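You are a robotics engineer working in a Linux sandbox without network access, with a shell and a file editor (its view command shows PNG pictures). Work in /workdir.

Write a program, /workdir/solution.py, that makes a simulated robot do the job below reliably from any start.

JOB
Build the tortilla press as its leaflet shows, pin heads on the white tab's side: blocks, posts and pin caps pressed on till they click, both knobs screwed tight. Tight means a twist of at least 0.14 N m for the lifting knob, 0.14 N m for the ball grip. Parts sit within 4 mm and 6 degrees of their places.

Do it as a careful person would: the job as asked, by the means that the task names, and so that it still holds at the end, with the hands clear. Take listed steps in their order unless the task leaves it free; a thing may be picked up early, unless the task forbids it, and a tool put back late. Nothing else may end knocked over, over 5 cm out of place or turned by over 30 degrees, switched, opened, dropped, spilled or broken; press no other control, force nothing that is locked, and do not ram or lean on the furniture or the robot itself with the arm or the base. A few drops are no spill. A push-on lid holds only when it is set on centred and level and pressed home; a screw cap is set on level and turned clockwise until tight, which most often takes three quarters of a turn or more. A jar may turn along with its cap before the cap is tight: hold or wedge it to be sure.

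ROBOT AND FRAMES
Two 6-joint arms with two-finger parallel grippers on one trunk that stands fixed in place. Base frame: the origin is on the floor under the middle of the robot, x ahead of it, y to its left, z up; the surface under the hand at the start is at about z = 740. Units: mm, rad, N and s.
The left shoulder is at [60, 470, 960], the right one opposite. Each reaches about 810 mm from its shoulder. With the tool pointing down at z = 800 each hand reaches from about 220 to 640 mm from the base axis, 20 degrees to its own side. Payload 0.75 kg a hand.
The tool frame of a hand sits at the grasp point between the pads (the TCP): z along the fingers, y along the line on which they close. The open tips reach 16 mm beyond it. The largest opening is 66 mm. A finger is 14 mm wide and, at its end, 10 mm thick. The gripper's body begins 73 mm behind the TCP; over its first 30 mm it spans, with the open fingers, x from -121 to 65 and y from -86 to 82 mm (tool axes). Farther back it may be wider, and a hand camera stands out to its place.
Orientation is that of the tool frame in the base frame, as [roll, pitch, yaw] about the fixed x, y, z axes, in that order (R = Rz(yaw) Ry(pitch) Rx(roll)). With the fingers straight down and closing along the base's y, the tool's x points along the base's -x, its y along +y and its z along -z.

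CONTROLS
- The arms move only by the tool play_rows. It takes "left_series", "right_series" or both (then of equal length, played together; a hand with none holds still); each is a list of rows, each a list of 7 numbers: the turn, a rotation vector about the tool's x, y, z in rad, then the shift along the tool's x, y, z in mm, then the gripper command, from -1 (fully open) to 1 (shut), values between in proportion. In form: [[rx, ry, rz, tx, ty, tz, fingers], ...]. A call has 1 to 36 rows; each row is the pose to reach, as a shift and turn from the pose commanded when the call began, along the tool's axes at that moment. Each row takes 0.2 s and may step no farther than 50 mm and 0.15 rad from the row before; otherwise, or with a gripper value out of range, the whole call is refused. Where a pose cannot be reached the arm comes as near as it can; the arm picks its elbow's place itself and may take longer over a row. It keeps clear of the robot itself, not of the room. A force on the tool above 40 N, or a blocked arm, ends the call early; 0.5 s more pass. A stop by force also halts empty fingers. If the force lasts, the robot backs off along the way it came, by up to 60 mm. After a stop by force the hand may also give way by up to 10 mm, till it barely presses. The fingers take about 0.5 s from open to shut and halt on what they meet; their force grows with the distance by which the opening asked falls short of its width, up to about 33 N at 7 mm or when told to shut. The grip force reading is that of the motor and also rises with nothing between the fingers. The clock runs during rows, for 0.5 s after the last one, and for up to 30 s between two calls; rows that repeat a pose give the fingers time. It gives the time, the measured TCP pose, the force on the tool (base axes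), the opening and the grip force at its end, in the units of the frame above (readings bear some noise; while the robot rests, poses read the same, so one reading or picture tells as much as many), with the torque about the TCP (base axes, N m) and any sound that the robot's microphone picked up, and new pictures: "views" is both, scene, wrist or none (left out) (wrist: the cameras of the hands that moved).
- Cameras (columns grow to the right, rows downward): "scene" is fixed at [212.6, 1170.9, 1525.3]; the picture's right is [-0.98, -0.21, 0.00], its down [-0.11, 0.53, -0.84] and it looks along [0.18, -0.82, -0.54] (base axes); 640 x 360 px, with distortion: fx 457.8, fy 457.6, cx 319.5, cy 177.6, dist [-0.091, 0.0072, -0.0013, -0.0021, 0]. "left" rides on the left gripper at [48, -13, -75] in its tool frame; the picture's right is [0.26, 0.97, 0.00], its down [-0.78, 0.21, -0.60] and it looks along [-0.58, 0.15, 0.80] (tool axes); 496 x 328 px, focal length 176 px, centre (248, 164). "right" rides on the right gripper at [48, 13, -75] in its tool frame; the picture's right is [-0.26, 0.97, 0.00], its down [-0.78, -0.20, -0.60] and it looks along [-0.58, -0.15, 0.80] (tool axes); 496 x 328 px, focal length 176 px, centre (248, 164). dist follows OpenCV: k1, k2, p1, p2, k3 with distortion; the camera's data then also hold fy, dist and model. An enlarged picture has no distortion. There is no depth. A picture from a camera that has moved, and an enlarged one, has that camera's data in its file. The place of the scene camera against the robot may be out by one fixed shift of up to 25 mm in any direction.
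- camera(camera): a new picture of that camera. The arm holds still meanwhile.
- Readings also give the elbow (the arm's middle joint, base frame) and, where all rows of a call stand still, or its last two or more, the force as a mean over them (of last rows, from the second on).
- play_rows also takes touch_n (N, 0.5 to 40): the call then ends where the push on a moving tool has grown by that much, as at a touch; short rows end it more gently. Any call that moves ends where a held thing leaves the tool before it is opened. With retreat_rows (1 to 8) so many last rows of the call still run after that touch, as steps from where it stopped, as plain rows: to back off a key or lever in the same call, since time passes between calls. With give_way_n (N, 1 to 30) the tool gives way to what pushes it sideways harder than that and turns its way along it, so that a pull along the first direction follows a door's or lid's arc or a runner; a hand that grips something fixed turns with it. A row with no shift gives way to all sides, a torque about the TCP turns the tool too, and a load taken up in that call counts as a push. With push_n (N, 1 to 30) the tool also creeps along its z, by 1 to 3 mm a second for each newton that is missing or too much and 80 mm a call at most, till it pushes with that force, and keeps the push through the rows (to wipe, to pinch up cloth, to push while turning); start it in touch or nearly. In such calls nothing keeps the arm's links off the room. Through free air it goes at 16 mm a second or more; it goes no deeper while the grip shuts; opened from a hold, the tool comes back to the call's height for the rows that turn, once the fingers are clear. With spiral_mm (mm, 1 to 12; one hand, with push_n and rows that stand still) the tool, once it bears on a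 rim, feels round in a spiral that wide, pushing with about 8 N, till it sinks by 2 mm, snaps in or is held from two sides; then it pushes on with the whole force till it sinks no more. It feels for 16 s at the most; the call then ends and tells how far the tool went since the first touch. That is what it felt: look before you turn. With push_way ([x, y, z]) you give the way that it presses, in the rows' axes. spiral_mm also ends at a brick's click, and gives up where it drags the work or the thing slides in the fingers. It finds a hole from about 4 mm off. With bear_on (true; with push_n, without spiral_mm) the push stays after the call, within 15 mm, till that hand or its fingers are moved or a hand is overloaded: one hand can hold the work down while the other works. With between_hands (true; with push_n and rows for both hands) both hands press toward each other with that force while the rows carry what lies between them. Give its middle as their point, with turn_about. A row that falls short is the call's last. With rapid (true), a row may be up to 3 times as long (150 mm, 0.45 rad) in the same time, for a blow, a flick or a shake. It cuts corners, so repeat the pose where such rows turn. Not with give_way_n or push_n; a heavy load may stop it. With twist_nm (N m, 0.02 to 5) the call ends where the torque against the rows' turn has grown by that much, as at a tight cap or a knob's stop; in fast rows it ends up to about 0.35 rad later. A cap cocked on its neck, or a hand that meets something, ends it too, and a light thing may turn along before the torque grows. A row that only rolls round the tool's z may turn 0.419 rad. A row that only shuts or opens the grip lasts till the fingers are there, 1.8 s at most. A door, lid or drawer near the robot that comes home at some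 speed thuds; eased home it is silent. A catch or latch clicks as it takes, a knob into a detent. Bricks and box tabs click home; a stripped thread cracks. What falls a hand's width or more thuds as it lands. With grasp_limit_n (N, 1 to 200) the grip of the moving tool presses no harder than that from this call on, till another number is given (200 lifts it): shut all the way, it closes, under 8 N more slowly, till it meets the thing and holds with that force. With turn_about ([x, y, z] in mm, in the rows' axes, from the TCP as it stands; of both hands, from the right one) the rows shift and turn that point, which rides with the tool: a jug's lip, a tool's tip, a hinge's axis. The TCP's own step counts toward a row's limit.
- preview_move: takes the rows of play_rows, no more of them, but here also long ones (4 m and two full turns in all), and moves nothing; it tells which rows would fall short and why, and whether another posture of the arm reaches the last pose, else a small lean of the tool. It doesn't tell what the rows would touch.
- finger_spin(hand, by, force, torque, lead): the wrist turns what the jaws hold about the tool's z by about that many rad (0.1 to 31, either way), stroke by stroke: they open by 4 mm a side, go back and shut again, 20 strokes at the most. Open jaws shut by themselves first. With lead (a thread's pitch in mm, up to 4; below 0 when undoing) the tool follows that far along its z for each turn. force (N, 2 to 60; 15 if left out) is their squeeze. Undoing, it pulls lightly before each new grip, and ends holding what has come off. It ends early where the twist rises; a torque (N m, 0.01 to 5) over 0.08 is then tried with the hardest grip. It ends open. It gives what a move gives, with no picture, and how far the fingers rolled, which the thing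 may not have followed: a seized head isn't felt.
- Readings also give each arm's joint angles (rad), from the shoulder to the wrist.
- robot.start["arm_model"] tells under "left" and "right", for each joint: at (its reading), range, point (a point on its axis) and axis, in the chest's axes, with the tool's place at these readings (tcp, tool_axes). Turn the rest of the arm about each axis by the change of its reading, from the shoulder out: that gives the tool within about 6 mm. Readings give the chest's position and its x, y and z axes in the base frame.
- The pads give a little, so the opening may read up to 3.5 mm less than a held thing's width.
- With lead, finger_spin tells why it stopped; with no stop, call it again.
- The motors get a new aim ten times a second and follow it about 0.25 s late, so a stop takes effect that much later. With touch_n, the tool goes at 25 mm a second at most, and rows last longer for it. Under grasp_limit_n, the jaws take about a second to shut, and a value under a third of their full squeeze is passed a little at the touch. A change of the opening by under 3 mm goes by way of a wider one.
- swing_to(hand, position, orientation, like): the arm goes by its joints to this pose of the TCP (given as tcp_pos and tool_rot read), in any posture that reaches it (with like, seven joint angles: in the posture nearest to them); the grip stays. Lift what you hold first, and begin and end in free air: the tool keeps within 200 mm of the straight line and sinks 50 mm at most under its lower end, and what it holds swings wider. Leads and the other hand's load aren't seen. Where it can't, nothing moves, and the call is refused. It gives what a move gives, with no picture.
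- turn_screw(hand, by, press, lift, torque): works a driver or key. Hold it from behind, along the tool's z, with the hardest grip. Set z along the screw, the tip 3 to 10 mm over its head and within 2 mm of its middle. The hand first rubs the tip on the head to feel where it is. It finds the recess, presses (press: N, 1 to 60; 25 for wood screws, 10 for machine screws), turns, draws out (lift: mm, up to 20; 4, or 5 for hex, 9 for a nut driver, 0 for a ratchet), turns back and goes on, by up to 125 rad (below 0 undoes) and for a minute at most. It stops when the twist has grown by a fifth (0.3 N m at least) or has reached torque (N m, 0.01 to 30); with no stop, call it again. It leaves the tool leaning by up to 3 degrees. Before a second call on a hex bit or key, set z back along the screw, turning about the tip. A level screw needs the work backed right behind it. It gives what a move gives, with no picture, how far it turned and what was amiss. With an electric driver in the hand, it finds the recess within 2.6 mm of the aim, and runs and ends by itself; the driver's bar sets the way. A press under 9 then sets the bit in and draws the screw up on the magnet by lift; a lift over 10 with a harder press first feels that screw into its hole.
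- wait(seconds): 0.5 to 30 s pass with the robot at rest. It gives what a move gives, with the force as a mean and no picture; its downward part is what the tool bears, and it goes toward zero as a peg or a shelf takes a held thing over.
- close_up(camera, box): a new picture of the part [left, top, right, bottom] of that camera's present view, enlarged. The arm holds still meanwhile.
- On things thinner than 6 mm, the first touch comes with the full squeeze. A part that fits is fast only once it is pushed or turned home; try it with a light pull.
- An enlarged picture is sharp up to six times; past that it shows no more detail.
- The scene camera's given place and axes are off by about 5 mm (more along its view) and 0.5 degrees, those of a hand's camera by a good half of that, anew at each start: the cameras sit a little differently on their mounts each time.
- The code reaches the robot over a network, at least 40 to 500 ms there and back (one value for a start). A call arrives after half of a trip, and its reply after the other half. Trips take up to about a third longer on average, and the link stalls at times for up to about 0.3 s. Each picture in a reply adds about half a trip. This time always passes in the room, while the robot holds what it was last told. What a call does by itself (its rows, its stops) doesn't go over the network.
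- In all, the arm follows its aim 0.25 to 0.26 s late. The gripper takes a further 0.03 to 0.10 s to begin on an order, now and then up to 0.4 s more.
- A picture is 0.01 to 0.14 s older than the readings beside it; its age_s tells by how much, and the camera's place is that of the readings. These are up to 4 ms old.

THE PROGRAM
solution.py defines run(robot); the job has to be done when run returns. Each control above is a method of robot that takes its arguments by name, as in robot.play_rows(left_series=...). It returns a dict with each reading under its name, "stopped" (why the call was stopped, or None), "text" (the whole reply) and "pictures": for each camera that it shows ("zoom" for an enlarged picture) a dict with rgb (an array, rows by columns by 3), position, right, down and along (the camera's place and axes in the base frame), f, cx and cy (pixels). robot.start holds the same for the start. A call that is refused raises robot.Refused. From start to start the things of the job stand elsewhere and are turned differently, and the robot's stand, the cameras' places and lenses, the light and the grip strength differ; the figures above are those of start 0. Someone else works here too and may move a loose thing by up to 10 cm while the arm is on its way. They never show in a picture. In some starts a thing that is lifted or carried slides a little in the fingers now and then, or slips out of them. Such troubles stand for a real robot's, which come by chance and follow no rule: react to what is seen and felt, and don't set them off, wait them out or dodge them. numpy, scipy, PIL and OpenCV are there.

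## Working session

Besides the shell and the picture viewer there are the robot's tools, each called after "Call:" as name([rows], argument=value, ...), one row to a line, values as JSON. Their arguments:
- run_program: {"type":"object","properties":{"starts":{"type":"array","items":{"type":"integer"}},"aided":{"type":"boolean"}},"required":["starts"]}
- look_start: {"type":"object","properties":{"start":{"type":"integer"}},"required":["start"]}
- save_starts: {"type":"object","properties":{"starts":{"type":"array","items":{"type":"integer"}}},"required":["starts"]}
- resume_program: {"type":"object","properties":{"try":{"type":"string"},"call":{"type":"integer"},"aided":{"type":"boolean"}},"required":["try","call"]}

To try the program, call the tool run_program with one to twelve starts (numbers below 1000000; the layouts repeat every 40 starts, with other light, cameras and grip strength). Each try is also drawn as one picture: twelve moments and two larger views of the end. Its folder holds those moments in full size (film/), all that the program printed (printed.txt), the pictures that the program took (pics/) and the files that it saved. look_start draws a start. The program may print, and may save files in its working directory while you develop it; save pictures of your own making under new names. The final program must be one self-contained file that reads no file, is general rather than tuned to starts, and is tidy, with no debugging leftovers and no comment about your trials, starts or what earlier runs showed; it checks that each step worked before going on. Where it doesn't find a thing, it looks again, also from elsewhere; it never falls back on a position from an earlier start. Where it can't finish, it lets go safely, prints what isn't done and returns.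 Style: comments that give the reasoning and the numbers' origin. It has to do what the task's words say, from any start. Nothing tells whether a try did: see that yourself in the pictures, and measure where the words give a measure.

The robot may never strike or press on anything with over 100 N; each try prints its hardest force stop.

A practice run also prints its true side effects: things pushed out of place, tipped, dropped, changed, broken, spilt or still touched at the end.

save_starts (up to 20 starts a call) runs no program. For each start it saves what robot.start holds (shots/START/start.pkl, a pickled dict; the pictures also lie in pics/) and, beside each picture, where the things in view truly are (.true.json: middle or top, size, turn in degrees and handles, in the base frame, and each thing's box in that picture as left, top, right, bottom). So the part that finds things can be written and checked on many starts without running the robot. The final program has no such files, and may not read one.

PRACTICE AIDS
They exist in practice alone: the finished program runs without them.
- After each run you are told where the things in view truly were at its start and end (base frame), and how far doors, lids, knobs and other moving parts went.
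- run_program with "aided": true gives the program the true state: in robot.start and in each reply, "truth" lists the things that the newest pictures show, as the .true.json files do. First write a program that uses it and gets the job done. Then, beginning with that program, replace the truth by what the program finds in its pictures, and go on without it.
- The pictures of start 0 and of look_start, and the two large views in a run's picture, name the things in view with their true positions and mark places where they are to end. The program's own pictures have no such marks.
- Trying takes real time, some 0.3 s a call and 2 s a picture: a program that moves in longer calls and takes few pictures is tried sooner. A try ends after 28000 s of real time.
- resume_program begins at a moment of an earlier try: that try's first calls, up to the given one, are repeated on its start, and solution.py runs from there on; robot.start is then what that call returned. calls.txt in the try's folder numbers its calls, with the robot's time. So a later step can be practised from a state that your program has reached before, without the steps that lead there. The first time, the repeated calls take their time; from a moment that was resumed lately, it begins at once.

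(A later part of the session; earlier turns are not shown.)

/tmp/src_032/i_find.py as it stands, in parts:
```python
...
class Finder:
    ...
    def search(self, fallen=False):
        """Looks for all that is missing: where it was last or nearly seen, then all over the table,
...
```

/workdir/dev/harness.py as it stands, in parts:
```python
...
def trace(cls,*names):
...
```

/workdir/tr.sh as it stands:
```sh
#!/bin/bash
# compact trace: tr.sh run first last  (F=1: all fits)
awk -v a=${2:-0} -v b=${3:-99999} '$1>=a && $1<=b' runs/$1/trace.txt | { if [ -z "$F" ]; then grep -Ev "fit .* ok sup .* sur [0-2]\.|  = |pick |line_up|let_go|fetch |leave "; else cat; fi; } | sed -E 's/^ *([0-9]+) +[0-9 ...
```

```bash
cd /workdir; cat dev/refit.py; cat dev/harness.py; sed -n 1,58p src/b_parts.py
```

```text
"""refit.py run kind [first last]: fits again with the present code, and draws v/m.png"""
import sys,json; sys.path.insert(0,'/workdir/dev')
from harness import *
from prog import *
sys.path.insert(0,'/workdir'); from mont import mont
from PIL import Image
def picture(run,n,tint):
    fs=sorted(glob.glob(f'/workdir/runs/{run}/pics/*_zoom.json'),key=lambda f:int(f.split('/')[-1].split('_')[0]))
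    calls=[int(l.split()[0].rstrip(':.')) for l in open(f'/workdir/runs/{run}/calls.txt') if 'close_up' in l]
    calls=calls[-len(fs):]; f=fs[calls.index(n)]
    d=json.load(open(f)); d['rgb']=np.array(Image.open(f[:-4]+'png').convert('RGB')); return Picture(d,tint)
def cases(run,kind,a=0,b=1e9):
    for r in pickle.load(open(f'/workdir/runs/{run}/fits.pkl','rb')):
        if r['kind']==kind and a<=r['pics'][0][0]<=b:
            pics=[picture(run,n,t) for n,t,_ in r['pics']]
            bl=[(fingers(round(r['gap'])) if k=='fingers' else SHAPES[k],T) for k,T in r['bl']]
            yield r,pics,bl
if __name__=='__main__':
    ims=[];lab=[]
    for r,pics,bl in cases(sys.argv[1],sys.argv[2],*map(int,sys.argv[3:5])):
        f=Fit(pics,SHAPES[r['kind']],r['guess'],r['spread'],bl); d=own_difference(r['guess'],f.pose)
        print(r['pics'][0][0],f'sup {f.support:.2f} (was {r["support"]:.2f}) sur {f.surprise:.1f}',d[:3].round(1),(d[3:]/DEG).round(1))
        ims.append(overlay(pics[0],SHAPES[r['kind']],[r['guess'],f.pose],bl)); lab.append(str(r['pics'][0][0]))
    mont(ims[:9],'/workdir/v/m.png',min(3,len(ims)),1.0,lab)
"""Development harness: loads src/ as module prog, traces it, and keeps checkpoints."""
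import sys,os,types,time,pickle,glob,functools,traceback
sys.path[:0]=['/workdir/dev','/workdir']
import numpy as np, cv2, load
cv2.setNumThreads(1)
np.set_printoptions(precision=2,suppress=True,linewidth=220)
P=types.ModuleType('prog'); sys.modules['prog']=P; load.load(P.__dict__)
S=types.SimpleNamespace(n=0,clock=0,log=None,truth={},now=[],world=None,depth=0,fits=[],made=[],t0=time.time())
def log(*a):
    if S.log is None: S.log=open('trace.txt','w',buffering=1)
    print(f'{S.n:4d} {S.clock:6.1f} '+' '*S.depth+' '.join(str(x) for x in a),file=S.log)
class Proxy:
    def __init__(s,robot): s.r=robot; s.start=robot.start; s.Refused=robot.Refused; s.take(robot.start)
    def take(s,r):
        S.clock=r.get('clock',S.clock)
        if r.get('truth'):
            S.now=r['truth']
            held=[a.held.kind for a in S.world.arms if a.held] if S.world else []
            for t in r['truth']:
                key=t['name'],tuple(t['centre']); old=S.truth.get(key)
                if S.world and t['name'] in NAMES and NAMES[t['name']] not in held and (old is None and any(k[0]==key[0] for k in S.truth) or old and old['tilt']!=t['tilt']):
                    log('   truth',NAMES[t['name']],t['centre'],t['yaw'],t['tilt'],t['foot_top_z'])
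                S.truth[key]=t
    def __getattr__(s,name):
        f=getattr(s.r,name)
        def call(**k):
            S.n+=1; r=f(**k); s.take(r)
            extra=[l for l in r['text'].split('\n') if l and not l.startswith(('left_','right_','clock','chest','truth','left joints allow','right joints allow'))] if 'clock' in r else []
            if extra or name not in('play_rows','close_up'): log('  >',name,{a:b for a,b in k.items() if 'series' not in a},' | '.join(extra)[:400])
            return r
        return call
def overlay(pic,shape,poses,blockers):
    im=pic.rgb.copy()
    for pose,col in zip(poses,[(255,0,255),(0,255,0)]):
        o=P.Outline(pic,shape,pose,blockers,spacing=4 if col[0]==0 else 9,most=1500)
        for (u,v) in o.pixels: cv2.circle(im,(int(u*16),int(v*16)),10,col,-1,cv2.LINE_AA,4)
    return im
def kind_of(shape): return next((k for k,v in P.SHAPES.items() if v is shape),None) or next((t.kind for t in S.world.things if t.shape is shape),'fingers')
def trace_fits():
    enl=P.Arm.enlarge
    def enl2(self,*a,**k):
        p=enl(self,*a,**k); p.n=S.n; p.tint=self.tint; p.side=self.side; return p
    P.Arm.enlarge=enl2
    init=P.Fit.__init__
    def init2(self,pictures,shape,guess,spread,blockers=(),*a,**k):
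        init(self,pictures,shape,guess,spread,blockers,*a,**k); self.args=(pictures,shape,guess,spread,blockers); S.last=self; S.made.append(self)
    P.Fit.__init__=init2
    def report(f,found,what):
        pics,shape,guess,spread,bl=f.args; kind=what.kind if what else 'fingers'; d=P.own_difference(guess,f.pose)
        log(f'fit {kind} {found} sup {f.support:.2f} sur {f.surprise:.1f} det {f.details:.2f} n {f.count} d {d[:3].round(1)} {(d[3:]/P.DEG).round(1)} sd {np.sqrt(np.diag(f.spread))[:3]} {(np.sqrt(np.diag(f.spread))[3:]/P.DEG).round(1)}')
        os.makedirs('ov',exist_ok=True)
        for p in pics: cv2.imwrite(f'ov/{p.n:04d}_{kind.replace(" ","")}.jpg',overlay(p,shape,[guess,f.pose],bl)[...,::-1])
        S.fits.append(dict(kind=kind,pics=[(p.n,p.tint,p.side) for p in pics],guess=guess,pose=f.pose,spread=spread,found=found,support=f.support,gap=[a.gap for a in S.world.arms if a.side==pics[0].side][0],bl=[(kind_of(s),T) for s,T in bl[:1]]+[(kind_of(s),T) for s,T in bl[1:] if kind_of(s)!='fingers']))
    for name in ('see','find_fingers','best_of'):
        def wrap(f,name):
            def g(self,*a,**k):
                S.last=None; S.made=[]; r=f(self,*a,**k); what=a[1] if len(a)>1 else None
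                if S.made: S.last=max(S.made,key=lambda x:x.merit)
                if name=='best_of': report(r[1],f'best {r[0]}/{len(a[4])}',what)
                elif S.last: report(S.last,'ok' if r else 'FAIL',what)
                return r
            return g
        setattr(P.World,name,wrap(getattr(P.World,name),name))
def short(x):
    if isinstance(x,P.Arm): return x.side
    if isinstance(x,P.Thing): return f'{x.kind}{x.place.slot.start//6}'
    if isinstance(x,np.ndarray) and x.shape==(4,4): return f'{x[:3,3].round(1)}z{x[:3,2].round(2)}'
    if isinstance(x,(float,np.floating)): return f'{x:.2f}'
    if isinstance(x,(list,tuple)): return '('+' '.join(short(v) for v in x[:4])+')'
    if isinstance(x,(int,str,bool,np.bool_,np.ndarray)) or x is None: return str(x)
    return type(x).__name__
def trace(cls,*names):
    for name in names:
        if not hasattr(cls,name): continue
        def wrap(f,name):
            def g(self,*a,**k):
                log(name,short(self) if isinstance(self,P.Arm) else '',*map(short,a),*[f'{x}={short(y)}' for x,y in k.items()]); S.depth+=1
                try: r=f(self,*a,**k)
                except Exception as e: log('!!',repr(e)[:200],'' if isinstance(e,P.Trouble) else traceback.format_exc(limit=-3)); raise
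                finally: S.depth-=1
                if r is not None and r is not True: log(' =',short(r))
                return r
            return g
        setattr(cls,name,wrap(getattr(cls,name),name))
def trace_close_in():
    f=P.Arm.close_in; m=P.Arm.miss
    def miss(self,*a):
        r=m(self,*a); S.misses.append(r); return r
    def g(self,goal,*a,**k):
        S.misses=[]; r=f(self,goal,*a,**k)
        log('close_in',self.side,short(goal),r,' '.join(f'{np.linalg.norm(np.cross(x[:3],a[0])):.1f}/{x[:3]@a[0]:.1f}/{np.linalg.norm(x[3:])/P.DEG:.1f}' for x in S.misses),S.misses[-1][:3].round(1) if S.misses else '','trim',(self.trims[self.ways,range(6)]*1000).round(0),'F',self.force); return r
    S.misses=[]; P.Arm.miss=miss; P.Arm.close_in=g
NAMES={'press base':'base','hinge block':'block','lever post':'post','pressing disc':'disc','top plate':'plate','press lever':'lever','long pin':'long pin','short pin':'short pin','pin cap':'cap','lifting knob':'knob','ball grip':'ball','pin rest':'rest'}
def true_pose(t):
    kind=NAMES[t['name']]; s=P.SHAPES[kind]; R=P.rot(t['yaw']*P.DEG*P.Z); c=np.array(t['centre'],float)
    if t['tilt']>45: R=R@P.rot(np.pi/2*P.X)
    lo=np.min([p.low for p in s.pieces],0); hi=np.max([p.high for p in s.pieces],0)
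    T=P.frame(R,c-R@((lo+hi)/2))
    if t['tilt']<3 and t['foot_top_z'][0]<742: T[2,3]=742 if kind=='base' else 740
    return kind,T
def cheat(J,start):
    """things from the saved truth of this start"""
    import json
    d={}; w,F=J.world,J.finder
    for c in ('scene','left','right'):
        for t in json.load(open(f'/workdir/shots/{start}/pics/000_{c}.true.json'))['things']: d[t['name'],tuple(t['centre'])]=t
    d.update(S.truth)
    for t in d.values():
        if t['name'] in NAMES and NAMES[t['name']] in P.KIT:
            kind,T=true_pose(t); thing=next(x for x in F.missing if x.kind==kind); F.missing.remove(thing); w.things.append(thing)
            thing.place.reset(T,P.carried(P.spread_of([2,2,.4],[.2,.2,2]),P.frame(T[:3,:3])))
    w.things+=F.riders; F.riders=[]; assert not F.missing,[x.kind for x in F.missing]
def start_no(): return int(os.getcwd().rsplit('start',1)[1].split('_')[0])
def finish():
    pickle.dump(S.fits,open('fits.pkl','wb')); pickle.dump(getattr(S,'moves',[]),open('moves.pkl','wb')); print('calls',S.n,'clock',S.clock,'real',round(time.time()-S.t0),'cpu',round(time.process_time()))
def checkpoint(obj,name=''):
    w=S.world; r=w.link.robot; rep=w.link.reply; w.link.robot=None; w.link.reply=None
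    pickle.dump(obj,open(f'ck_{S.n}.pkl','wb')); w.link.robot=r; w.link.reply=rep; log('== checkpoint',S.n,name)
def restore(robot,run,n):
    obj=pickle.load(open(f'/workdir/runs/{run}/ck_{n}.pkl','rb')); w=S.world=getattr(obj,'world',obj)
    w.link.robot=Proxy(robot); w.link.reply=robot.start; S.n=n; return obj
def snap(arm,name,points=None,margin=30):
    p=arm.shoot(points,margin); os.makedirs('ov',exist_ok=True); cv2.imwrite(f'ov/{S.n:04d}_{name}.jpg',p.rgb[...,::-1]); return p
def truth(*kinds):
    return [(NAMES[t['name']],t['centre'],t['yaw'],t['tilt'],t['foot_top_z'],{k:v for k,v in t.items() if k not in('name','centre','yaw','tilt','foot_top_z','size','box')}) for t in S.now if NAMES.get(t['name']) in kinds]
def state(arm):
    c=arm.angles(arm.command); f=arm.angles(arm.felt_command); r=arm.link.reply
    return f"F {arm.force.round(1)} inst {r[arm.side+'_wrist_force']} T {r[arm.side+'_torque']} cmd-q-sag {((c-arm.q-P.Posture(arm,arm.q).sag())*1000).round(0)} felt-cmd {((f-c)*1000).round(0)} gap {arm.gap}"
def off(f):
    return f'miss {f.miss().round(1)} turn {(P.own_difference(f.host.pose@f.seat,f.part.pose)[3:]/P.DEG).round(1)}'
def lies(part):
    h=P.HINGED.get(part.kind) or P.Hinged(P.DISC_SEAT,0*P.X,-89*P.Y,0)
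    def f(T): return f'hole {(P.apply(P.inv(h.seat)@T,h.hole)-h.hole)[:2].round(1)} tail {(P.apply(P.inv(h.seat)@T,h.tail)-h.tail)[:2].round(1)}'
    t={NAMES[x['name']]:true_pose(x)[1] for x in S.now if NAMES.get(x['name']) in (part.kind,'base')}
    return f(part.place.value)+(' TRUE '+f(P.inv(t['base'])@t[part.kind]) if len(t)==2 else '')
def trace_all():
    trace_fits(); trace_close_in(); trace(P.World,'travel','overlook'); trace(P.Hands,'grasp','let_go','set_down','enter','line_up','lay_down','centre','move_aside','reach','screw','withdraw'); trace(P.Job,'thread','push_home','slide_press','straighten','recover','look_again','review','press_again')
    trace(P.Finder,'search','lose'); trace(P.Planner,'stroke','slide')
    S.moves=[]; play=P.Arm.play
    def play2(self,poses,**k):
        q0=self.q; c=self.angles(np.array([self.command]+self.rows(poses))); r=play(self,poses,**k)
        S.moves.append(dict(n=S.n,side=self.side,q0=q0,q=self.q,cmd=c,load=self.load and self.load.kind,ok=r,opt=k,F=self.force,strain=self.strain,by=sys._getframe(1).f_code.co_name)); return r
    P.Arm.play=play2
    g=P.Arm.glide
    def glide(self,goal,*a,**k):
        r=g(self,goal,*a,**k); f=self.fitting
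        log('glide',self.side,short(goal),'left',P.difference(self.pose,goal)[:3].round(1),'F',self.force,off(f) if f and f.part is self.held else ''); return r
    P.Arm.glide=glide
    lp=P.Link.play
    def lplay(self,moves,**k):
        r=lp(self,moves,**k); by=[x.name for x in traceback.extract_stack()]
        if len(moves)>1: log('both',[(a.side,a.force,a.pose[:3,3].round(1)) for a in moves],*[off(a.fitting) for a in moves if a.held])
        elif 'tighten' in by or 'roll' in by:
            a=next(iter(moves)); log('roll q6',round(a.q[5],3),'cmd',round(a.angles(a.command)[5],3),'twist',round(a.twist,2),'gap',a.gap,'z',a.pose[2,3].round(1),'F',a.force)
        return r
    P.Link.play=lplay
    lv=P.Hands.inspect
    def inspect(self,arm,part,pose): lv(self,arm,part,pose); log('left',part.kind,lies(part))
    P.Hands.inspect=inspect
    rv=P.Job.review
    def review(self):
        r=rv(self); log('reviewed',*[k+' '+lies(self.fitted(k)) for k in P.HINGED if self.fitted(k)],'base',self.base.pose[:2,3].round(1),round(P.yaw_of(self.base.pose)/P.DEG,1)); return r
    P.Job.review=review
    hs=P.Hands.slide
    def slide(self,base,prods,way):
        log('SLIDE to',way[-1][:2,3].round(1),round(P.yaw_of(way[-1])/P.DEG,1),'via',way[12][:2,3].round(1),[(p.arm.side,p.grip.pose[:3,3].round(),p.grip.pose[:3,2].round(2),round(p.cost,1)) for p in prods]); hs(self,base,prods,way)
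    P.Hands.slide=slide
    sf=P.Arm.set_fingers
    def set_fingers(self,o,*a,**k): sf(self,o,*a,**k); log('fingers',self.side,round(o,1),'gap',self.gap)
    P.Arm.set_fingers=set_fingers
    pl=P.Planner.plan
    def plan(self,part,*a,**k):
        t=time.process_time(); r0=pl(self,part,*a,**k); r=r0[1:]; lean=lambda h:round(np.arccos(min(1,-(h.pose@h.grip.pose)[2,2]))/P.DEG)
        if np.isinf(r0[0]): log('plan',short(part),'inf'); return r0
        log('plan',short(part),f'{r0[0]:.1f}',r[0].arm.side,'width',r[0].grip.width,'slant'*(r[0].grip is not r[0].grip.square),f'{r[0].cost:.1f}/{lean(r[0])} > {r[1].cost:.1f}/{lean(r[1])}',short(r[1].pose),r[2],f'cpu {time.process_time()-t:.1f}'); return r0
    P.Planner.plan=plan
    for name in ('survey','upright','disc','plate','pin','knob','lever','cap','finish'):
        def wrap(f,name):
            def g(self,*a):
                log('#### step',name,*a)
                try: f(self,*a)
                except Exception as e: log('#### TROUBLE',repr(e),' < '.join(f'{x.name}:{x.lineno}' for x in traceback.extract_tb(e.__traceback__)[::-1] if 'src' in x.filename)); raise
                if name=='survey': log('corner',self.world.corner); errors()
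            return g
        setattr(P.Job,name,wrap(getattr(P.Job,name),name))
    ji=P.Job.__init__
    def jinit(self,r): ji(self,r); S.job=self; S.world=self.world
    P.Job.__init__=jinit
    cf=P.Finder.confirm
    def confirm(self,arm,thing,*a):
        r=cf(self,arm,thing,*a)
        if r: log('FOUND',thing.kind,thing.middle.round(1),short(thing.pose),'yaw',round(P.yaw_of(thing.pose)/P.DEG,1))
        return r
    P.Finder.confirm=confirm
def errors():
    for t in S.world.things:
        c=[true_pose(x)[1] for x in S.truth.values() if NAMES.get(x['name'])==t.kind]
        if c and t.holder is None:
            T=min(c,key=lambda T:np.linalg.norm(T[:3,3]-t.pose[:3,3])); log('  error',t.kind,(t.pose[:3,3]-T[:3,3]).round(1),round(P.wrap(P.yaw_of(t.pose)-P.yaw_of(T),np.pi)/P.DEG,1))
# ----------------------------------------------------------------------------------------------
# The kit. Sizes are measured from close pictures of the parts. All parts that stand have their
# origin in the middle of their foot; on the press, x runs from the hinge to the posts and the
# white tab lies towards -y. Pins and caps have z along the way in which the pins go in.
# ----------------------------------------------------------------------------------------------
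TABLE = 740.0
ACROSS = turn(-np.pi / 2 * X)        # lays z along +y
HALF_TURN = turn(np.pi * Z)
DOWN = np.diag([-1.0, 1.0, -1.0])    # a tool that points down and closes along y
FEET = 2.0                           # the base's board stands this far above the table
DECK = 20.0                          # the base's top
DOWEL, STUD = 10.5, 11.5             # how far dowels and studs stand out
AXLE_X = 92.0                        # both pins lie this far from the middle
HINGE_ROW, POST_ROW = 30.0, 19.0     # the dowel rows' distances from the middle line
HINGE_HOLE, POST_HOLE = 12.0, 50.0   # the holes' heights in block and post
HEAD = 12.0                          # a pin head's length
PIN_LENGTH = {"long pin": 86.0, "short pin": 64.0}
PLATE_STUD, LEVER_STUD = np.array([40.0, -51.9, 18.0]), np.array([-97.3, 0.0, 20.0])
STUDS = {"knob": PLATE_STUD, "ball": LEVER_STUD}
THREADS = {"knob": 6, "ball": 4}     # each slips onto its stud till it is so many turns from home
PITCH = 1.0
LEVER_HOLE = 102.5
# Where the parts belong on the base. A cap sits 1 mm from the block or post.
UPRIGHT_SEATS = [(kind, shift(end * AXLE_X, side * row, DECK))
                 for kind, end, row in (("block", -1, HINGE_ROW), ("post", 1, POST_ROW)) for side in (1, -1)]
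DISC_SEAT, PLATE_SEAT, LEVER_SEAT = shift(z=17), shift(z=22), shift(AXLE_X - LEVER_HOLE, 0, 60)
# Plate and lever: their seat, their hole, their tail (which swings farthest), and their pin.
Hinged = collections.namedtuple("Hinged", "seat hole tail pin")
HINGED = {"plate": Hinged(PLATE_SEAT, -AXLE_X * X, 60 * X, "long pin"),
          "lever": Hinged(LEVER_SEAT, LEVER_HOLE * X, -100 * X, "short pin")}
PIN_SEATS = {"long pin": shift(-AXLE_X, -HINGE_ROW - 8, DECK + HINGE_HOLE) @ ACROSS,
             "short pin": shift(AXLE_X, -POST_ROW - 8, DECK + POST_HOLE) @ ACROSS}
CAP_SEATS = {kind: PIN_SEATS[kind] @ shift(z=length - 9) for kind, length in PIN_LENGTH.items()}


def swung(kind, degrees):
    """A swing of the plate or the lever round its hole. The pins' play allows about 3 degrees."""
    return shift(*HINGED[kind].hole) @ turn(degrees * DEG * Z) @ shift(*-HINGED[kind].hole)


def cross_hole(x, z, half_width, radius=4.85):
    return [(apply(shift(x, side * half_width, z) @ ACROSS, ring(radius, 16)), side * Y) for side in (1, -1)]


def slab(outline, half_width, radius, colour):
    """An outline of (x, z) pairs, drawn out along y."""
    return Piece([(x, side * (half_width - radius), z) for x, z in outline for side in (1, -1)], radius, colour)


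def arc(x, z, radius, first, last):
    return [(x + a, z + b) for a, b, _ in ring(radius, 8, first * DEG, last * DEG)]


def stud(foot):
    return lathe([(3, -1), (3, STUD)], shift(*foot), "steel", 12, creases=False)


def base_shape():
```

```bash
cd /workdir; cat > /tmp/pinfits.py <<'E'
import re,glob,sys,numpy as np
for f in sorted(glob.glob('/workdir/runs/03[0-9]_*/trace.txt')):
    tr={}; ctx=''
    for l in open(f):
        m=re.search(r'truth (base|long pin|short pin) \[(.*?)\] (\S+) (\S+)',l)
        if m: tr[m[1]]=(np.array(eval(m[2]),float),float(m[3]),float(m[4]))
        m=re.match(r'\s*\d+\s+\S+\s+(push_home|review|thread|#### step)\b',l)
        if m: ctx=m[1]
        m=re.match(r'\s*(\d+).*fit (long pin|short pin) (ok|FAIL) sup (\S+) sur (\S+) det (\S+) n (\d+) d \[(.*?)\]',l)
        if m and ctx in('push_home','review') and m[2] in tr and 'base' in tr:
            b,y,_=tr['base']; p,_,tilt=tr[m[2]]; y=np.radians(y); d=p-b
            across=-d[0]*np.sin(y)+d[1]*np.cos(y); home=(-38+37) if m[2]=='long pin' else (-27+26)
            gap=home-(across-(-5.5 if False else 0))
            print(f.split('/')[-2],m[1],m[2][:5],ctx[:4],m[3],'sup',m[4],'sur',m[5],'det',m[6],'n',m[7],'seen gap %.1f'%(1-float(m[8].split()[2])),'true %.1f'%gap,'tilt',tilt)
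E
python3 /tmp/pinfits.py > /tmp/pf.txt; wc -l /tmp/pf.txt; awk '{print}' /tmp/pf.txt | awk '{k=$1" "$3; c[k]++; if (c[k]<=3 || $5=="FAIL" || ($16-$18>3) || ($18-$16>3)) print}' | cut -c1-120 | head -150
```

```text
160 /tmp/pf.txt
030_start0 305 long  push ok sup 0.72 sur 1.1 det 0.54 n 121 seen gap 0.5 true -0.4 tilt 90.0
030_start0 568 short push ok sup 0.79 sur 1.6 det 0.75 n 108 seen gap 0.3 true 0.9 tilt 90.0
030_start12 367 long  push ok sup 0.82 sur 1.5 det 0.00 n 51 seen gap -1.0 true 0.4 tilt 90.0
030_start12 726 short push ok sup 0.81 sur 1.6 det 0.72 n 124 seen gap 0.8 true 1.6 tilt 90.0
030_start14 301 long  push ok sup 0.83 sur 3.3 det 0.70 n 123 seen gap 0.0 true 0.8 tilt 90.0
030_start18 276 long  push ok sup 0.83 sur 3.1 det 0.76 n 124 seen gap 0.8 true 1.4 tilt 90.0
030_start18 575 short push ok sup 0.81 sur 0.7 det 0.69 n 123 seen gap -0.1 true -0.4 tilt 90.0
030_start3 380 long  push ok sup 0.83 sur 2.4 det 0.75 n 123 seen gap 0.2 true 0.6 tilt 90.0
030_start3 697 short push ok sup 0.83 sur 0.9 det 0.35 n 55 seen gap -0.1 true 1.0 tilt 90.0
030_start5 357 long  push ok sup 0.62 sur 0.8 det 0.03 n 53 seen gap -0.9 true 1.0 tilt 90.0
030_start5 692 short push ok sup 0.81 sur 0.7 det 0.67 n 107 seen gap 0.0 true 0.6 tilt 90.0
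030_start8 397 long  push ok sup 0.85 sur 2.1 det 0.22 n 61 seen gap -0.1 true 0.8 tilt 91.0
030_start8 774 short push ok sup 0.93 sur 2.0 det 0.21 n 77 seen gap 0.1 true -1.9 tilt 90.0
031_start11 335 long  push ok sup 0.87 sur 1.4 det 0.20 n 71 seen gap -0.2 true 0.0 tilt 90.0
031_start11 515 short push ok sup 0.78 sur 1.1 det 0.61 n 83 seen gap 2.5 true 3.0 tilt 90.0
031_start11 526 short push ok sup 0.77 sur 0.7 det 0.69 n 81 seen gap 2.0 true 2.0 tilt 90.0
031_start13 403 long  push ok sup 0.89 sur 1.1 det 0.77 n 123 seen gap 0.0 true 0.5 tilt 90.0
031_start13 732 short push ok sup 0.88 sur 1.1 det 0.76 n 123 seen gap -0.2 true -0.3 tilt 88.0
031_start4 381 long  push ok sup 0.85 sur 1.8 det 0.00 n 55 seen gap -0.5 true 1.2 tilt 90.0
031_start4 622 short push ok sup 0.65 sur 1.3 det 0.16 n 61 seen gap 0.7 true 0.8 tilt 90.0
031_start6 357 long  push ok sup 0.82 sur 2.0 det 0.61 n 117 seen gap -0.3 true -0.0 tilt 90.0
031_start6 716 short push ok sup 0.78 sur 1.7 det 0.72 n 123 seen gap -0.2 true 0.0 tilt 90.0
032_start10 680 long  revi ok sup 0.91 sur 0.9 det 0.80 n 14 seen gap 3.0 true 2.0 tilt 90.0
032_start10 681 short revi ok sup 0.84 sur 2.4 det 0.69 n 47 seen gap 8.7 true 9.0 tilt 90.0
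032_start10 692 short push ok sup 0.74 sur 1.5 det 0.61 n 126 seen gap 0.0 true -0.2 tilt 90.0
032_start10 697 long  revi ok sup 0.78 sur 0.9 det 0.70 n 16 seen gap 3.0 true 2.0 tilt 90.0
032_start10 799 long  revi ok sup 0.73 sur 1.2 det 0.64 n 16 seen gap 3.2 true 2.0 tilt 90.0
032_start13 399 long  push ok sup 0.88 sur 1.0 det 0.74 n 122 seen gap 0.1 true -0.6 tilt 90.0
032_start13 539 long  revi ok sup 0.82 sur 0.9 det 0.68 n 59 seen gap 0.1 true -0.6 tilt 90.0
032_start13 562 long  revi ok sup 0.82 sur 0.8 det 0.65 n 61 seen gap 0.0 true -0.6 tilt 90.0
032_start13 689 short push ok sup 0.85 sur 0.4 det 0.48 n 69 seen gap 0.0 true 0.9 tilt 90.0
032_start15 423 long  revi ok sup 0.80 sur 3.1 det 0.56 n 51 seen gap 0.4 true 0.9 tilt 90.0
032_start15 534 short push ok sup 0.86 sur 0.8 det 0.72 n 110 seen gap 0.1 true -1.0 tilt 90.0
032_start15 539 long  revi ok sup 0.81 sur 1.5 det 0.58 n 51 seen gap 1.0 true 0.9 tilt 90.0
032_start15 573 long  revi ok sup 0.84 sur 1.7 det 0.62 n 41 seen gap -1.0 true -0.8 tilt 90.0
032_start15 574 short revi ok sup 0.84 sur 1.1 det 0.69 n 61 seen gap 0.0 true 0.3 tilt 90.0
032_start16 616 long  revi ok sup 0.87 sur 2.2 det 0.53 n 38 seen gap -0.6 true 0.8 tilt 90.0
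032_start4 438 long  push ok sup 0.45 sur 4.7 det 0.67 n 55 seen gap 2.7 true 61.3 tilt 85.0
032_start4 586 long  revi ok sup 0.35 sur 1.8 det 0.34 n 54 seen gap 7.0 true 70.3 tilt 81.0
032_start4 598 long  push ok sup 0.45 sur 0.5 det 0.48 n 45 seen gap 2.4 true 71.2 tilt 80.0
032_start4 702 short push ok sup 0.68 sur 1.8 det 0.58 n 74 seen gap 1.6 true 0.8 tilt 90.0
032_start4 707 long  revi ok sup 0.46 sur 2.3 det 0.42 n 51 seen gap 7.6 true 72.3 tilt 80.0
032_start4 718 long  push ok sup 0.57 sur 3.1 det 0.57 n 71 seen gap -10.8 true 72.2 tilt 80.0
032_start4 723 short revi ok sup 0.80 sur 3.1 det 0.57 n 43 seen gap 2.1 true 0.8 tilt 90.0
032_start4 787 long  revi ok sup 0.96 sur 2.4 det 0.00 n 8 seen gap -8.5 true 76.8 tilt 79.0
032_start4 788 short revi ok sup 0.84 sur 2.7 det 0.70 n 60 seen gap 7.8 true 8.1 tilt 90.0
032_start4 804 long  revi ok sup 0.49 sur 3.1 det 0.55 n 78 seen gap 5.9 true 76.8 tilt 79.0
032_start4 835 long  push FAIL sup 0.24 sur 0.1 det 0.81 n 60 seen gap 1.1 true 78.9 tilt 79.0
032_start4 854 long  push FAIL sup 0.20 sur 0.6 det 0.36 n 49 seen gap 0.0 true 82.9 tilt 72.0
032_start4 869 long  push ok sup 0.46 sur 2.3 det 0.11 n 32 seen gap -7.8 true 82.9 tilt 72.0
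032_start4 907 long  revi ok sup 0.82 sur 2.3 det 0.00 n 14 seen gap -8.0 true 82.9 tilt 72.0
032_start4 977 long  revi ok sup 0.46 sur 1.6 det 0.00 n 28 seen gap -5.2 true 83.9 tilt 72.0
032_start4 983 long  revi ok sup 0.41 sur 1.5 det 0.00 n 28 seen gap -5.0 true 83.9 tilt 72.0
032_start4 999 long  revi ok sup 0.43 sur 1.7 det 0.00 n 29 seen gap -5.3 true 83.9 tilt 72.0
032_start4 1015 long  revi FAIL sup 0.18 sur 0.2 det 0.00 n 41 seen gap 0.9 true 83.9 tilt 72.0
032_start4 1032 long  revi ok sup 0.48 sur 1.8 det 0.00 n 26 seen gap -6.3 true 83.9 tilt 72.0
032_start4 1045 long  revi ok sup 0.42 sur 2.0 det 0.00 n 19 seen gap -6.9 true 83.9 tilt 72.0
032_start4 1116 long  revi ok sup 0.39 sur 1.7 det 0.00 n 26 seen gap -5.8 true 85.1 tilt 72.0
032_start4 1122 long  revi ok sup 0.37 sur 1.6 det 0.00 n 28 seen gap -5.4 true 85.1 tilt 72.0
032_start4 1138 long  revi ok sup 0.38 sur 1.8 det 0.00 n 28 seen gap -6.1 true 85.1 tilt 72.0
032_start4 1154 long  revi ok sup 0.37 sur 1.9 det 0.00 n 27 seen gap -5.8 true 85.1 tilt 72.0
032_start4 1170 long  revi ok sup 0.52 sur 1.7 det 0.17 n 20 seen gap -5.7 true 85.1 tilt 72.0
032_start4 1184 long  revi ok sup 0.91 sur 2.3 det 0.00 n 11 seen gap -8.1 true 85.1 tilt 72.0
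032_start4 1237 long  revi ok sup 0.40 sur 1.9 det 0.00 n 24 seen gap -6.5 true 83.9 tilt 72.0
032_start4 1243 long  revi ok sup 0.41 sur 1.8 det 0.00 n 26 seen gap -5.9 true 83.9 tilt 72.0
032_start4 1259 long  revi ok sup 0.37 sur 1.7 det 0.00 n 28 seen gap -5.9 true 83.9 tilt 72.0
032_start4 1275 long  revi ok sup 0.41 sur 2.1 det 0.00 n 28 seen gap -5.7 true 83.6 tilt 72.0
032_start4 1291 long  revi ok sup 0.41 sur 2.4 det 0.18 n 23 seen gap -5.7 true 83.6 tilt 72.0
032_start4 1305 long  revi ok sup 0.91 sur 2.3 det 0.00 n 11 seen gap -8.2 true 83.6 tilt 72.0
032_start4 1355 long  revi ok sup 0.50 sur 2.0 det 0.04 n 19 seen gap -6.1 true 83.6 tilt 72.0
032_start4 1361 long  revi FAIL sup 0.14 sur 0.5 det 0.00 n 42 seen gap 0.8 true 83.6 tilt 72.0
032_start4 1377 long  revi FAIL sup 0.17 sur 0.8 det 0.00 n 43 seen gap 1.4 true 83.6 tilt 72.0
032_start4 1393 long  revi FAIL sup 0.26 sur 1.5 det 0.00 n 26 seen gap 0.8 true 83.6 tilt 72.0
032_start4 1410 long  revi ok sup 0.37 sur 1.6 det 0.00 n 29 seen gap -4.8 true 83.6 tilt 72.0
032_start4 1427 long  revi ok sup 0.92 sur 2.4 det 0.00 n 12 seen gap -8.4 true 83.6 tilt 72.0
032_start4 1477 long  revi FAIL sup 0.34 sur 1.9 det 0.00 n 26 seen gap -6.5 true 84.6 tilt 72.0
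032_start4 1483 long  revi ok sup 0.38 sur 1.9 det 0.00 n 26 seen gap -6.3 true 84.6 tilt 72.0
032_start4 1499 long  revi FAIL sup 0.31 sur 1.8 det 0.00 n 27 seen gap -5.7 true 84.6 tilt 72.0
032_start4 1515 long  revi FAIL sup 0.35 sur 1.7 det 0.00 n 26 seen gap -5.8 true 84.8 tilt 72.0
032_start4 1530 long  revi ok sup 0.40 sur 1.9 det 0.18 n 20 seen gap -5.7 true 84.8 tilt 72.0
032_start4 1546 long  revi ok sup 0.96 sur 2.4 det 0.00 n 10 seen gap -8.5 true 84.8 tilt 72.0
032_start4 1585 long  revi ok sup 0.95 sur 2.6 det 0.00 n 14 seen gap -9.5 true 83.3 tilt 93.0
032_start6 338 long  push ok sup 0.82 sur 2.0 det 0.70 n 101 seen gap -0.4 true -0.0 tilt 90.0
032_start6 490 long  revi ok sup 0.76 sur 2.3 det 0.56 n 46 seen gap -0.5 true -0.0 tilt 90.0
032_start6 548 long  revi ok sup 0.76 sur 2.3 det 0.58 n 53 seen gap -0.1 true -0.0 tilt 90.0
032_start6 646 short push ok sup 0.79 sur 1.4 det 0.69 n 122 seen gap 0.1 true 0.0 tilt 90.0
032_start6 674 short revi ok sup 0.88 sur 2.8 det 0.76 n 53 seen gap 8.1 true 7.4 tilt 90.0
032_start6 686 short push ok sup 0.69 sur 1.5 det 0.54 n 121 seen gap 0.0 true -1.2 tilt 90.0
032_start7 343 long  push ok sup 0.89 sur 1.3 det 0.71 n 55 seen gap -0.6 true 1.8 tilt 90.0
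032_start7 541 long  revi ok sup 0.81 sur 1.5 det 0.62 n 51 seen gap 0.8 true 1.8 tilt 90.0
032_start7 616 short push ok sup 0.73 sur 1.3 det 0.56 n 71 seen gap 1.9 true 1.2 tilt 90.0
032_start7 621 long  revi ok sup 0.83 sur 1.7 det 0.69 n 52 seen gap 0.7 true 1.8 tilt 90.0
032_start7 643 short revi ok sup 0.83 sur 2.7 det 0.72 n 107 seen gap 10.6 true 9.6 tilt 90.0
032_start7 655 short push ok sup 0.88 sur 0.6 det 0.72 n 129 seen gap -0.3 true -0.7 tilt 90.0
032_start9 565 long  revi ok sup 0.75 sur 0.9 det 0.68 n 19 seen gap 1.1 true 0.6 tilt 90.0
032_start9 566 short revi ok sup 0.83 sur 2.1 det 0.58 n 45 seen gap 7.1 true 7.7 tilt 90.0
032_start9 577 short push ok sup 0.76 sur 1.2 det 0.60 n 123 seen gap -0.1 true 0.4 tilt 90.0
032_start9 582 long  revi ok sup 0.85 sur 0.8 det 0.77 n 21 seen gap 1.2 true 0.6 tilt 90.0
032_start9 654 long  revi ok sup 0.80 sur 1.1 det 0.74 n 22 seen gap 1.3 true 0.6 tilt 90.0
```

```bash
cd /workdir; for s in 6 9 10 13 15 16; do echo == $s; grep 'TROUBLE\|heard: pop' runs/032_start$s/trace.txt | cut -c1-170 | head -14; tail -1 runs/032_start$s/printed.txt; done
```

```text
== 6
 517  770.6 #### TROUBLE Trouble('the lever slipped out of the fingers') play:367 < play:222 < follow:225 < travel:109 < go:54 < line_up:224 < lever:241
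 560  821.6 #### TROUBLE Trouble('the lever has slid in the fingers') check_load:145 < pick:113 < fetch:161 < bring:184 < lever:239
 748 1144.4    > play_rows {} heard: pop
 753 1150.2   > play_rows {} heard: pop
calls 985 clock 1515.8 real 2365 cpu 120
== 9
 421  665.1 #### TROUBLE Trouble('the fingers missed the lever') grasp:98 < pick:110 < fetch:161 < bring:184 < lever:239
 432  681.6 #### TROUBLE Trouble('the lever is not where it was') spot:64 < come_down:78 < straddle:90 < grasp:95 < pick:110 < fetch:161 < bring:184 < lever:239
 637 1035.5   > play_rows {} heard: pop
 742 1210.1   > play_rows {} heard: pop
 957 1485.8 #### TROUBLE Trouble("the ball doesn't go in") enter:271 < knob:340
calls 1074 clock 1679.9 real 2654 cpu 130
== 10
 206  269.8 #### TROUBLE Trouble('the disc slipped out of the fingers') play:367 < play:222 < follow:225 < travel:109 < go:54 < line_up:224 < disc:215
 522  781.8 #### TROUBLE Trouble('the fingers missed the lever') grasp:98 < pick:110 < fetch:161 < bring:184 < lever:239
 755 1159.9   > play_rows {} heard: pop
calls 988 clock 1506.4 real 2364 cpu 121
== 13
 121  142.0 #### TROUBLE Trouble("the block doesn't click home") upright:207
 125  153.3      > play_rows {} heard: pop, thud
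 249  348.1 #### TROUBLE Trouble('the disc is not where it was') spot:64 < come_down:78 < straddle:90 < grasp:95 < pick:110 < fetch:161 < bring:184 < disc:213
 549  854.3 #### TROUBLE Trouble('the lever has slid in the fingers') check_load:145 < pick:113 < fetch:161 < bring:184 < lever:239
 567  876.5 #### TROUBLE Trouble('the lever is not where it was') spot:64 < come_down:83 < straddle:90 < grasp:95 < pick:110 < fetch:161 < bring:184 < lever:239
 789 1258.6    > play_rows {} heard: pop, pop
 790 1258.6 #### TROUBLE Trouble('the robot refused: row 1 steps farther than a row can; nothing moved') call:344 < play:357 < play:343 < slide:364 < slide_press:381 < ca
calls 1646 clock 2637.3 real 5403 cpu 617
== 15
 560  893.1 #### TROUBLE Trouble('the base is not where it was') see_work:216 < review:108 < slide_press:382 < cap:394
calls 821 clock 1336.8 real 2119 cpu 120
== 16
calls 800 clock 1504.4 real 2281 cpu 120
```

```bash
cd /workdir; t(){ ./tr.sh $1 $2 $3 | cut -c1-${4:-200} | grep -v "review \|overlook\|withdraw\|search\|recover\|travel"; echo; }; t 032_start6 738 757; t 032_start9 628 639;  t 032_start9 733 744; t 032_start10 745 757
```

```text
739 close_in left [538.7 166.7 825.8] None 4.5/0.8/0.3 4.0/-0.1/0.5 2.9/0.2/0.3 0.5/0.1/0.3 [0.3 -0.4 -0.2] F [16.6 -9.1 -2.9]
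741 reach Hold base8 [0 1 0] alone=False
744 close_in right [466.9 67.6 823.7] None 1.0/-1.3/0.3 [-1.2 -0.7 -0.9] F [-6.9 -12.6 2.2]
746 close_in right [467.6 68.7 823.7] None 1.5/-0.4/0.1 [-0.4 -0.2 1.5] F [-6.1 -12.7 1.9]
747 glide right [474.1 78.2 823.7] left [0.6 0.6 -0.5] F [-8.9 -17.5 2.7] 
747 enter Fitting 5 (1.60 1.60)
748 truth lever [421,178,818] -34.0 0 [802,834]
748 truth short pin [507,120,811] 145.0 90 [801,822]
748 truth post [496,105,795] 146.0 1 [762,828]
748 > play_rows {} heard: pop
748 close_in left [536.4 163.2 825.8] None 0.3/0.3/0.1 [-0.2 -0.2 -0.3] F [17.4 -10.1 -2.8]
749 truth short pin [506,120,812] 146.0 90 [801,822]
749 truth post [496,105,795] 146.0 2 [762,828]
749 glide left [531.9 156.6 825.8] left [0.9 -0.9 0.7] F [13.2 -5.9 -3.6] miss [-1.2 0.8 4.3] turn [0.1 0.1 -0]
752 truth base [430,173,756] -34.0 0 [740,772]
752 truth disc [423,160,770] -34.0 0 [759,781]
752 truth lever [422,178,818] -34.0 0 [802,834]
752 truth short pin [505,120,812] 147.0 89 [801,823]
752 truth block [337,199,775] 147.0 0 [762,788]
752 truth post [517,137,795] -33.0 0 [762,827]
752 truth post [496,105,795] 147.0 0 [762,827]
752 > play_rows {} heard: snap,snap,pop
752 both [('left',array([18.86,-5.61,-2.68]),array([529.9,156.2,825.2])),('right',array([5.79,11.94,-1.76]),array([473.8,78.7,823.4]))] miss [-0.9 0.6 2.5] turn [-0.5 -0.8 -0.3]
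753 truth short pin [506,121,811] 146.0 90 [801,822]
753 truth post [496,106,795] 146.0 1 [762,827]
753 > play_rows {} heard: pop
753 both [('left',array([13.34,-7.41,1.07]),array([530.4,157 ,823.7])),('right',array([3.38,6.43,-2.76]),array([473.6,78.6,822.6]))] miss [-0.8 2.1 3.4] turn [-0.5 -0.9 -0.6]
754 fingers left 21.1 gap 21.3
755 truth post [496,106,795] 146.0 0 [762,827]
755 truth cap [526,151,811] 146.0 90 [803,819]
755 glide right [465.6 66.5 823.7] left [-1.2 -0.5 -0.9] F [9.3 15.5 -4.7] 
756 glide right [466.8 67 874.6] left [1.4 -0 2.7] F [0.5 1.6 -5.4] 
757 glide left [529.9 156.7 874] left [3.5 2 1.9] F [0.7 -0.7 -5.1] 
757 press_again 

629 close_in left [543.7 165.9 824.3] None 0.5/-0.2/0.4 [0.5 -0.1 -0.3] F [18.1 -9.6 -2.7]
631 reach Hold base8 [0 1 0] alone=False
634 close_in right [470.3 64.1 823.9] None 2.4/0.3/0.4 [1.6 -0.7 -1.7] F [-6.2 -10.1 3]
636 close_in right [471 65.1 823.9] None 1.1/-0.5/0.3 [-0.4 -0.3 -1.1] F [-6.9 -10.6 2.9]
637 truth short pin [511,118,811] 146.0 90 [801,822]
637 truth post [501,103,795] -34.0 2 [762,828]
637 > play_rows {} heard: pop
637 glide right [477.5 74.6 823.9] left [-0.1 -0.4 -1.2] F [-8.8 -15.3 3] 
637 enter Fitting 5 (1.60 1.60)
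638 truth lever [426,176,818] -34.0 1 [802,834]
638 truth short pin [512,118,812] 145.0 90 [801,822]
639 close_in left [541.1 161.9 824.2] None 1.8/1.7/0.4 0.5/-0.6/0.2 [0.1 0.6 -0.4] F [15.1 -8.3 -2.7]

736 truth plate [421,178,783] -35.0 0 [764,802]
736 close_in left [396.3 279.1 781.4] None 1.3/-0.4/0.3 0.5/1.2/0.1 [-0.2 -1.3 -0] F [8.8 -3.2 -4.8]
737 glide left [391.9 272.5 781.4] left [-1.6 -3 0.1] F [7.4 -1.5 -4.6] miss [-1.2 0.6 7.4] turn [0.2 -0.3 -0.1]
738 glide left [391.3 271.6 781.4] left [-0.7 -1.1 -0] F [7.4 -1.6 -5.3] miss [-1 0.5 4.3] turn [0.1 -0 -0.1]
741 truth knob [437,104,792] 129.0 0 [782,802]
741 both [('left',array([5.33,1.85,-6.21]),array([388 ,269.1,781.9])),('right',array([3.83,14.09,-6.71]),array([322.4,167.1,779.9]))] miss [-2.5 -0.2 -0.9] turn [-0.1 -0.2 0]
742 > play_rows {} heard: pop
742 both [('left',array([11.32,2.25,-5.99]),array([388 ,269.1,782])),('right',array([-3.45,-5.71,-3.65]),array([324.3,166.8,781.3]))] miss [-2.4 -0.3 -0.9] turn [-0.1 -0.3 -0.1]
743 truth base [435,172,756] -34.0 0 [740,772]
743 truth disc [427,158,770] -35.0 0 [759,781]
743 truth plate [421,180,783] -36.0 0 [764,802]
743 truth lever [426,178,818] -34.0 0 [802,834]
743 truth long pin [359,223,774] 147.0 90 [763,785]
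743 truth short pin [510,119,811] 146.0 90 [801,822]
743 truth block [376,248,775] 146.0 0 [762,788]
743 truth block [342,200,776] -34.0 1 [763,790]
743 truth post [500,104,795] -34.0 0 [762,827]
743 truth knob [437,105,792] 129.0 0 [782,802]
743 both [('left',array([11.51,7.84,-4.95]),array([389 ,271 ,781.8])),('right',array([-9.76,-20.26,-1.39]),array([322.9,170.5,786.3]))] miss [-2.6 -0.1 1.2] turn [-0.1 -0.5 -0]
744 truth base [432,168,756] -32.0 0 [740,772]
744 truth disc [424,155,770] -33.0 0 [759,781]
744 truth plate [419,177,783] -33.0 0 [764,802]
744 truth lever [423,175,818] -32.0 0 [802,834]
744 truth long pin [354,216,774] 149.0 90 [763,785]
744 truth short pin [509,119,811] 149.0 90 [801,822]
744 truth block [371,243,775] 148.0 0 [762,788]
744 truth block [339,193,776] -33.0 7 [762,790]
744 truth post [520,135,795] -32.0 0 [762,827]
744 truth post [500,103,795] -32.0 0 [762,827]
744 > play_rows {} heard: snap
744 both [('left',array([11.4 ,6.01,-5.46]),array([383.2,264.6,782.2])),('right',array([-5.51,-7.73,-0.58]),array([332 ,177.8,802]))] miss [-4.1 -0.6 -7.4] turn [-0.5 0.1 0.3]

747 close_in left [563.8 159.5 826.2] None 1.6/-0.2/0.4 [0.9 -0.4 1.3] F [11.7 -6.1 -4]
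748 fit base ok sup 0.87 sur 3.3 det 0.86 n 160 d [-0.9 0.8 0.1] [0.5 0.1 -0.1]
749 reach Hold base8 [0 1 0] alone=False
752 close_in right [491.8 57.6 823.6] None 0.6/-1.3/0.3 [-0.9 -0.9 0.6] F [-5.9 -6.9 1.6]
754 close_in right [492.2 58.4 823.6] None 1.1/0.7/0.4 [-0.4 1.2 0.2] F [-7 -8.4 1.5]
755 truth lever [454,165,818] -37.0 1 [802,834]
755 truth short pin [535,103,812] 142.0 91 [801,822]
755 truth post [523,89,795] 143.0 2 [762,828]
755 > play_rows {} heard: pop
755 glide right [499.2 67.5 823.6] left [1.3 0 2.5] F [-10.9 -11.8 1.6] 
755 enter Fitting 5 (1.60 1.60)
756 truth lever [454,166,818] -38.0 2 [802,835]
756 truth short pin [535,104,812] 142.0 92 [801,824]
756 truth post [523,89,796] 142.0 2 [763,829]
757 truth lever [454,166,818] -38.0 1 [802,834]
757 truth post [523,90,796] 142.0 2 [763,829]
757 close_in left [560.6 155.1 826.3] None 1.0/-0.2/0.1 0.6/0.2/0.2 [0.1 -0.4 -0.6] F [14.5 -7.4 -3.2]
```

```bash
cd /workdir; t(){ ./tr.sh $1 $2 $3 | cut -c1-${4:-200} | grep -v "review \|overlook\|withdraw\|search\|recover\|travel"; echo; }; t 032_start13 100 150; grep -h "heard" runs/032_start13/trace.txt | cut -c1-120 | head -30; grep -h "heard" runs/03*/trace.txt | grep -v "play_rows" | head
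```

```text
100 close_in left [409.6 -86.7 792.6] None 0.5/0.5/0.1 [-0.5 0.1 -0.5] F [0.4 -1.8 2.8]
101 glide left [409.6 -86.7 765.6] left [0.6 -0.1 -1.1] F [1.2 -1.2 2.7] 
102 truth block [410,-92,753] 113.0 1 [740,766]
102 fingers left 0 gap 15.4
103 glide left [408.7 -86.2 794.6] left [1.1 -0.2 0.9] F [9.7 -14.7 -4.5] 
108 close_in left [360.7 251.1 805.1] None 1.4/-1.0/0.4 [0.8 -1.2 1] F [0.3 -1.8 3.7]
110 enter Fitting 6
113 close_in left [360.8 251.2 800.1] None 1.3/-2.1/0.4 1.0/0.9/0.3 0.4/0.9/0.1 [0.1 0.4 -0.9] F [-0.1 -0.5 2.9]
114 glide left [360.7 251.2 791.1] left [-0.3 0.2 -0.7] F [0.5 -1.3 3.1] miss [0.3 0.3 5.2] turn [-0.1 -0.2 -0]
117 glide left [360.8 251.1 786.5] left [-0.5 0.3 -1.3] F [0.8 -1.6 3.9] miss [0.4 0.5 1.3] turn [-0.2 -0.1 0.1]
118 glide left [360.8 251.1 784.5] left [-0.6 0.2 -3] F [-0.4 -1.6 7.3] miss [0.3 0.7 1] turn [-0.1 -0.1 0.1]
119 glide left [360.7 251.1 782.5] left [-0.2 0.4 -4] F [-1.4 0.8 10.2] miss [0.6 0.4 0] turn [-0.1 -0.1 0.1]
120 glide left [360.7 251.1 780.5] left [-0.3 0.3 -5.9] F [-3.2 2.7 15] miss [0.4 0.5 -0.1] turn [0 0 0.1]
121 glide left [360.7 251.1 777.5] left [-0.2 0.3 -8] F [-4.6 0.7 19.8] miss [0.4 0.4 -1] turn [0.2 0.2 0]
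121 #### TROUBLE Trouble("the block doesn't click home") upright:207
122 truth base [376,161,766] -101.0 5 [739,793]
122 glide left [361 250.8 807] left [3 -1.1 2.8] F [3.4 -5.8 -9.4] miss [-0.2 -3.1 17.7] turn [-0.6 0.3 -0.1]
123 truth base [375,165,778] -102.0 12 [738,818]
123 glide left [358 251.9 829.3] left [1.2 -0.2 2.4] F [0.2 -0.8 -9.6] 
124 fit block ok sup 0.71 sur 4.1 det 0.00 n 116 d [-0.8 0.1 1.3] [-0.5 5.7 0.3]
124 set_down left [458 310 740]
125 truth base [358,192,756] -114.0 0 [740,772]
125 > play_rows {} heard: pop,thud
126 fit block ok sup 0.65 sur 3.0 det 0.00 n 122 d [0.1 0.1 1.3] [0.5 2.4 0.8]
127 close_in left [458.3 313 771] None 0.7/1.0/0.4 [-0.4 0.6 -1] F [0.5 -0.3 2.9]
128 glide left [458.3 313 762] left [-0.4 3.8 -3.8] F [-2.2 -0.5 9.5] 
129 truth block [463,303,753] 89.0 0 [740,766]
129 fingers left 27.5 gap 27.6
130 glide left [458.7 313.1 817.4] left [-0.8 -0.4 -0.5] F [0.1 -0.3 -5.5] 
133 fit base FAIL sup 0.14 sur 3.8 det 0.19 n 288 d [-2.6 -6.6 -1.1] [-0.5 0.1 1.3]
134 fit base FAIL sup 0.18 sur 2.9 det 0.22 n 285 d [-4.3 -14.8 0.4] [-0.2 0.2 1.1]
135 fit base FAIL sup 0.23 sur 2.5 det 0.19 n 266 d [-27.1 -16.5 0.1] [0 0 -2.7]
135 !! Trouble('the base is not where it was') 
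135 !! Trouble('the base is not where it was') 
135 look_again base8
137 fit base FAIL sup 0.23 sur 2.5 det 0.19 n 258 d [-26.6 -16.8 -0.3] [-0.4 -0.2 -2.9]
137 lose base8
142 fit base best 0/2 sup 0.89 sur 0.8 det 0.73 n 257 d [-1.4 1.1 -0.8] [-0.2 -0 1.1]
143 FOUND base [354 193.1 757.7] [354 193.1 741.9] yaw -113.4
145 reviewed base [354.2 193.6] -113.5
145 press_again 
147 reviewed base [354.6 193.6] -113.5
148 reach Hold base8 [-0 -0 -1]

  93   97.2   > play_rows {} heard: snap
 125  153.3      > play_rows {} heard: pop, thud
 194  256.3   > play_rows {} heard: snap
 218  293.6   > play_rows {} heard: snap
 243  336.7   > play_rows {} heard: snap
 741 1152.7   > play_rows {} heard: snap, pop, pop
 758 1188.9    > play_rows {} heard: snap
 770 1206.8    > play_rows {} heard: snap
 789 1258.6    > play_rows {} heard: pop, pop
```

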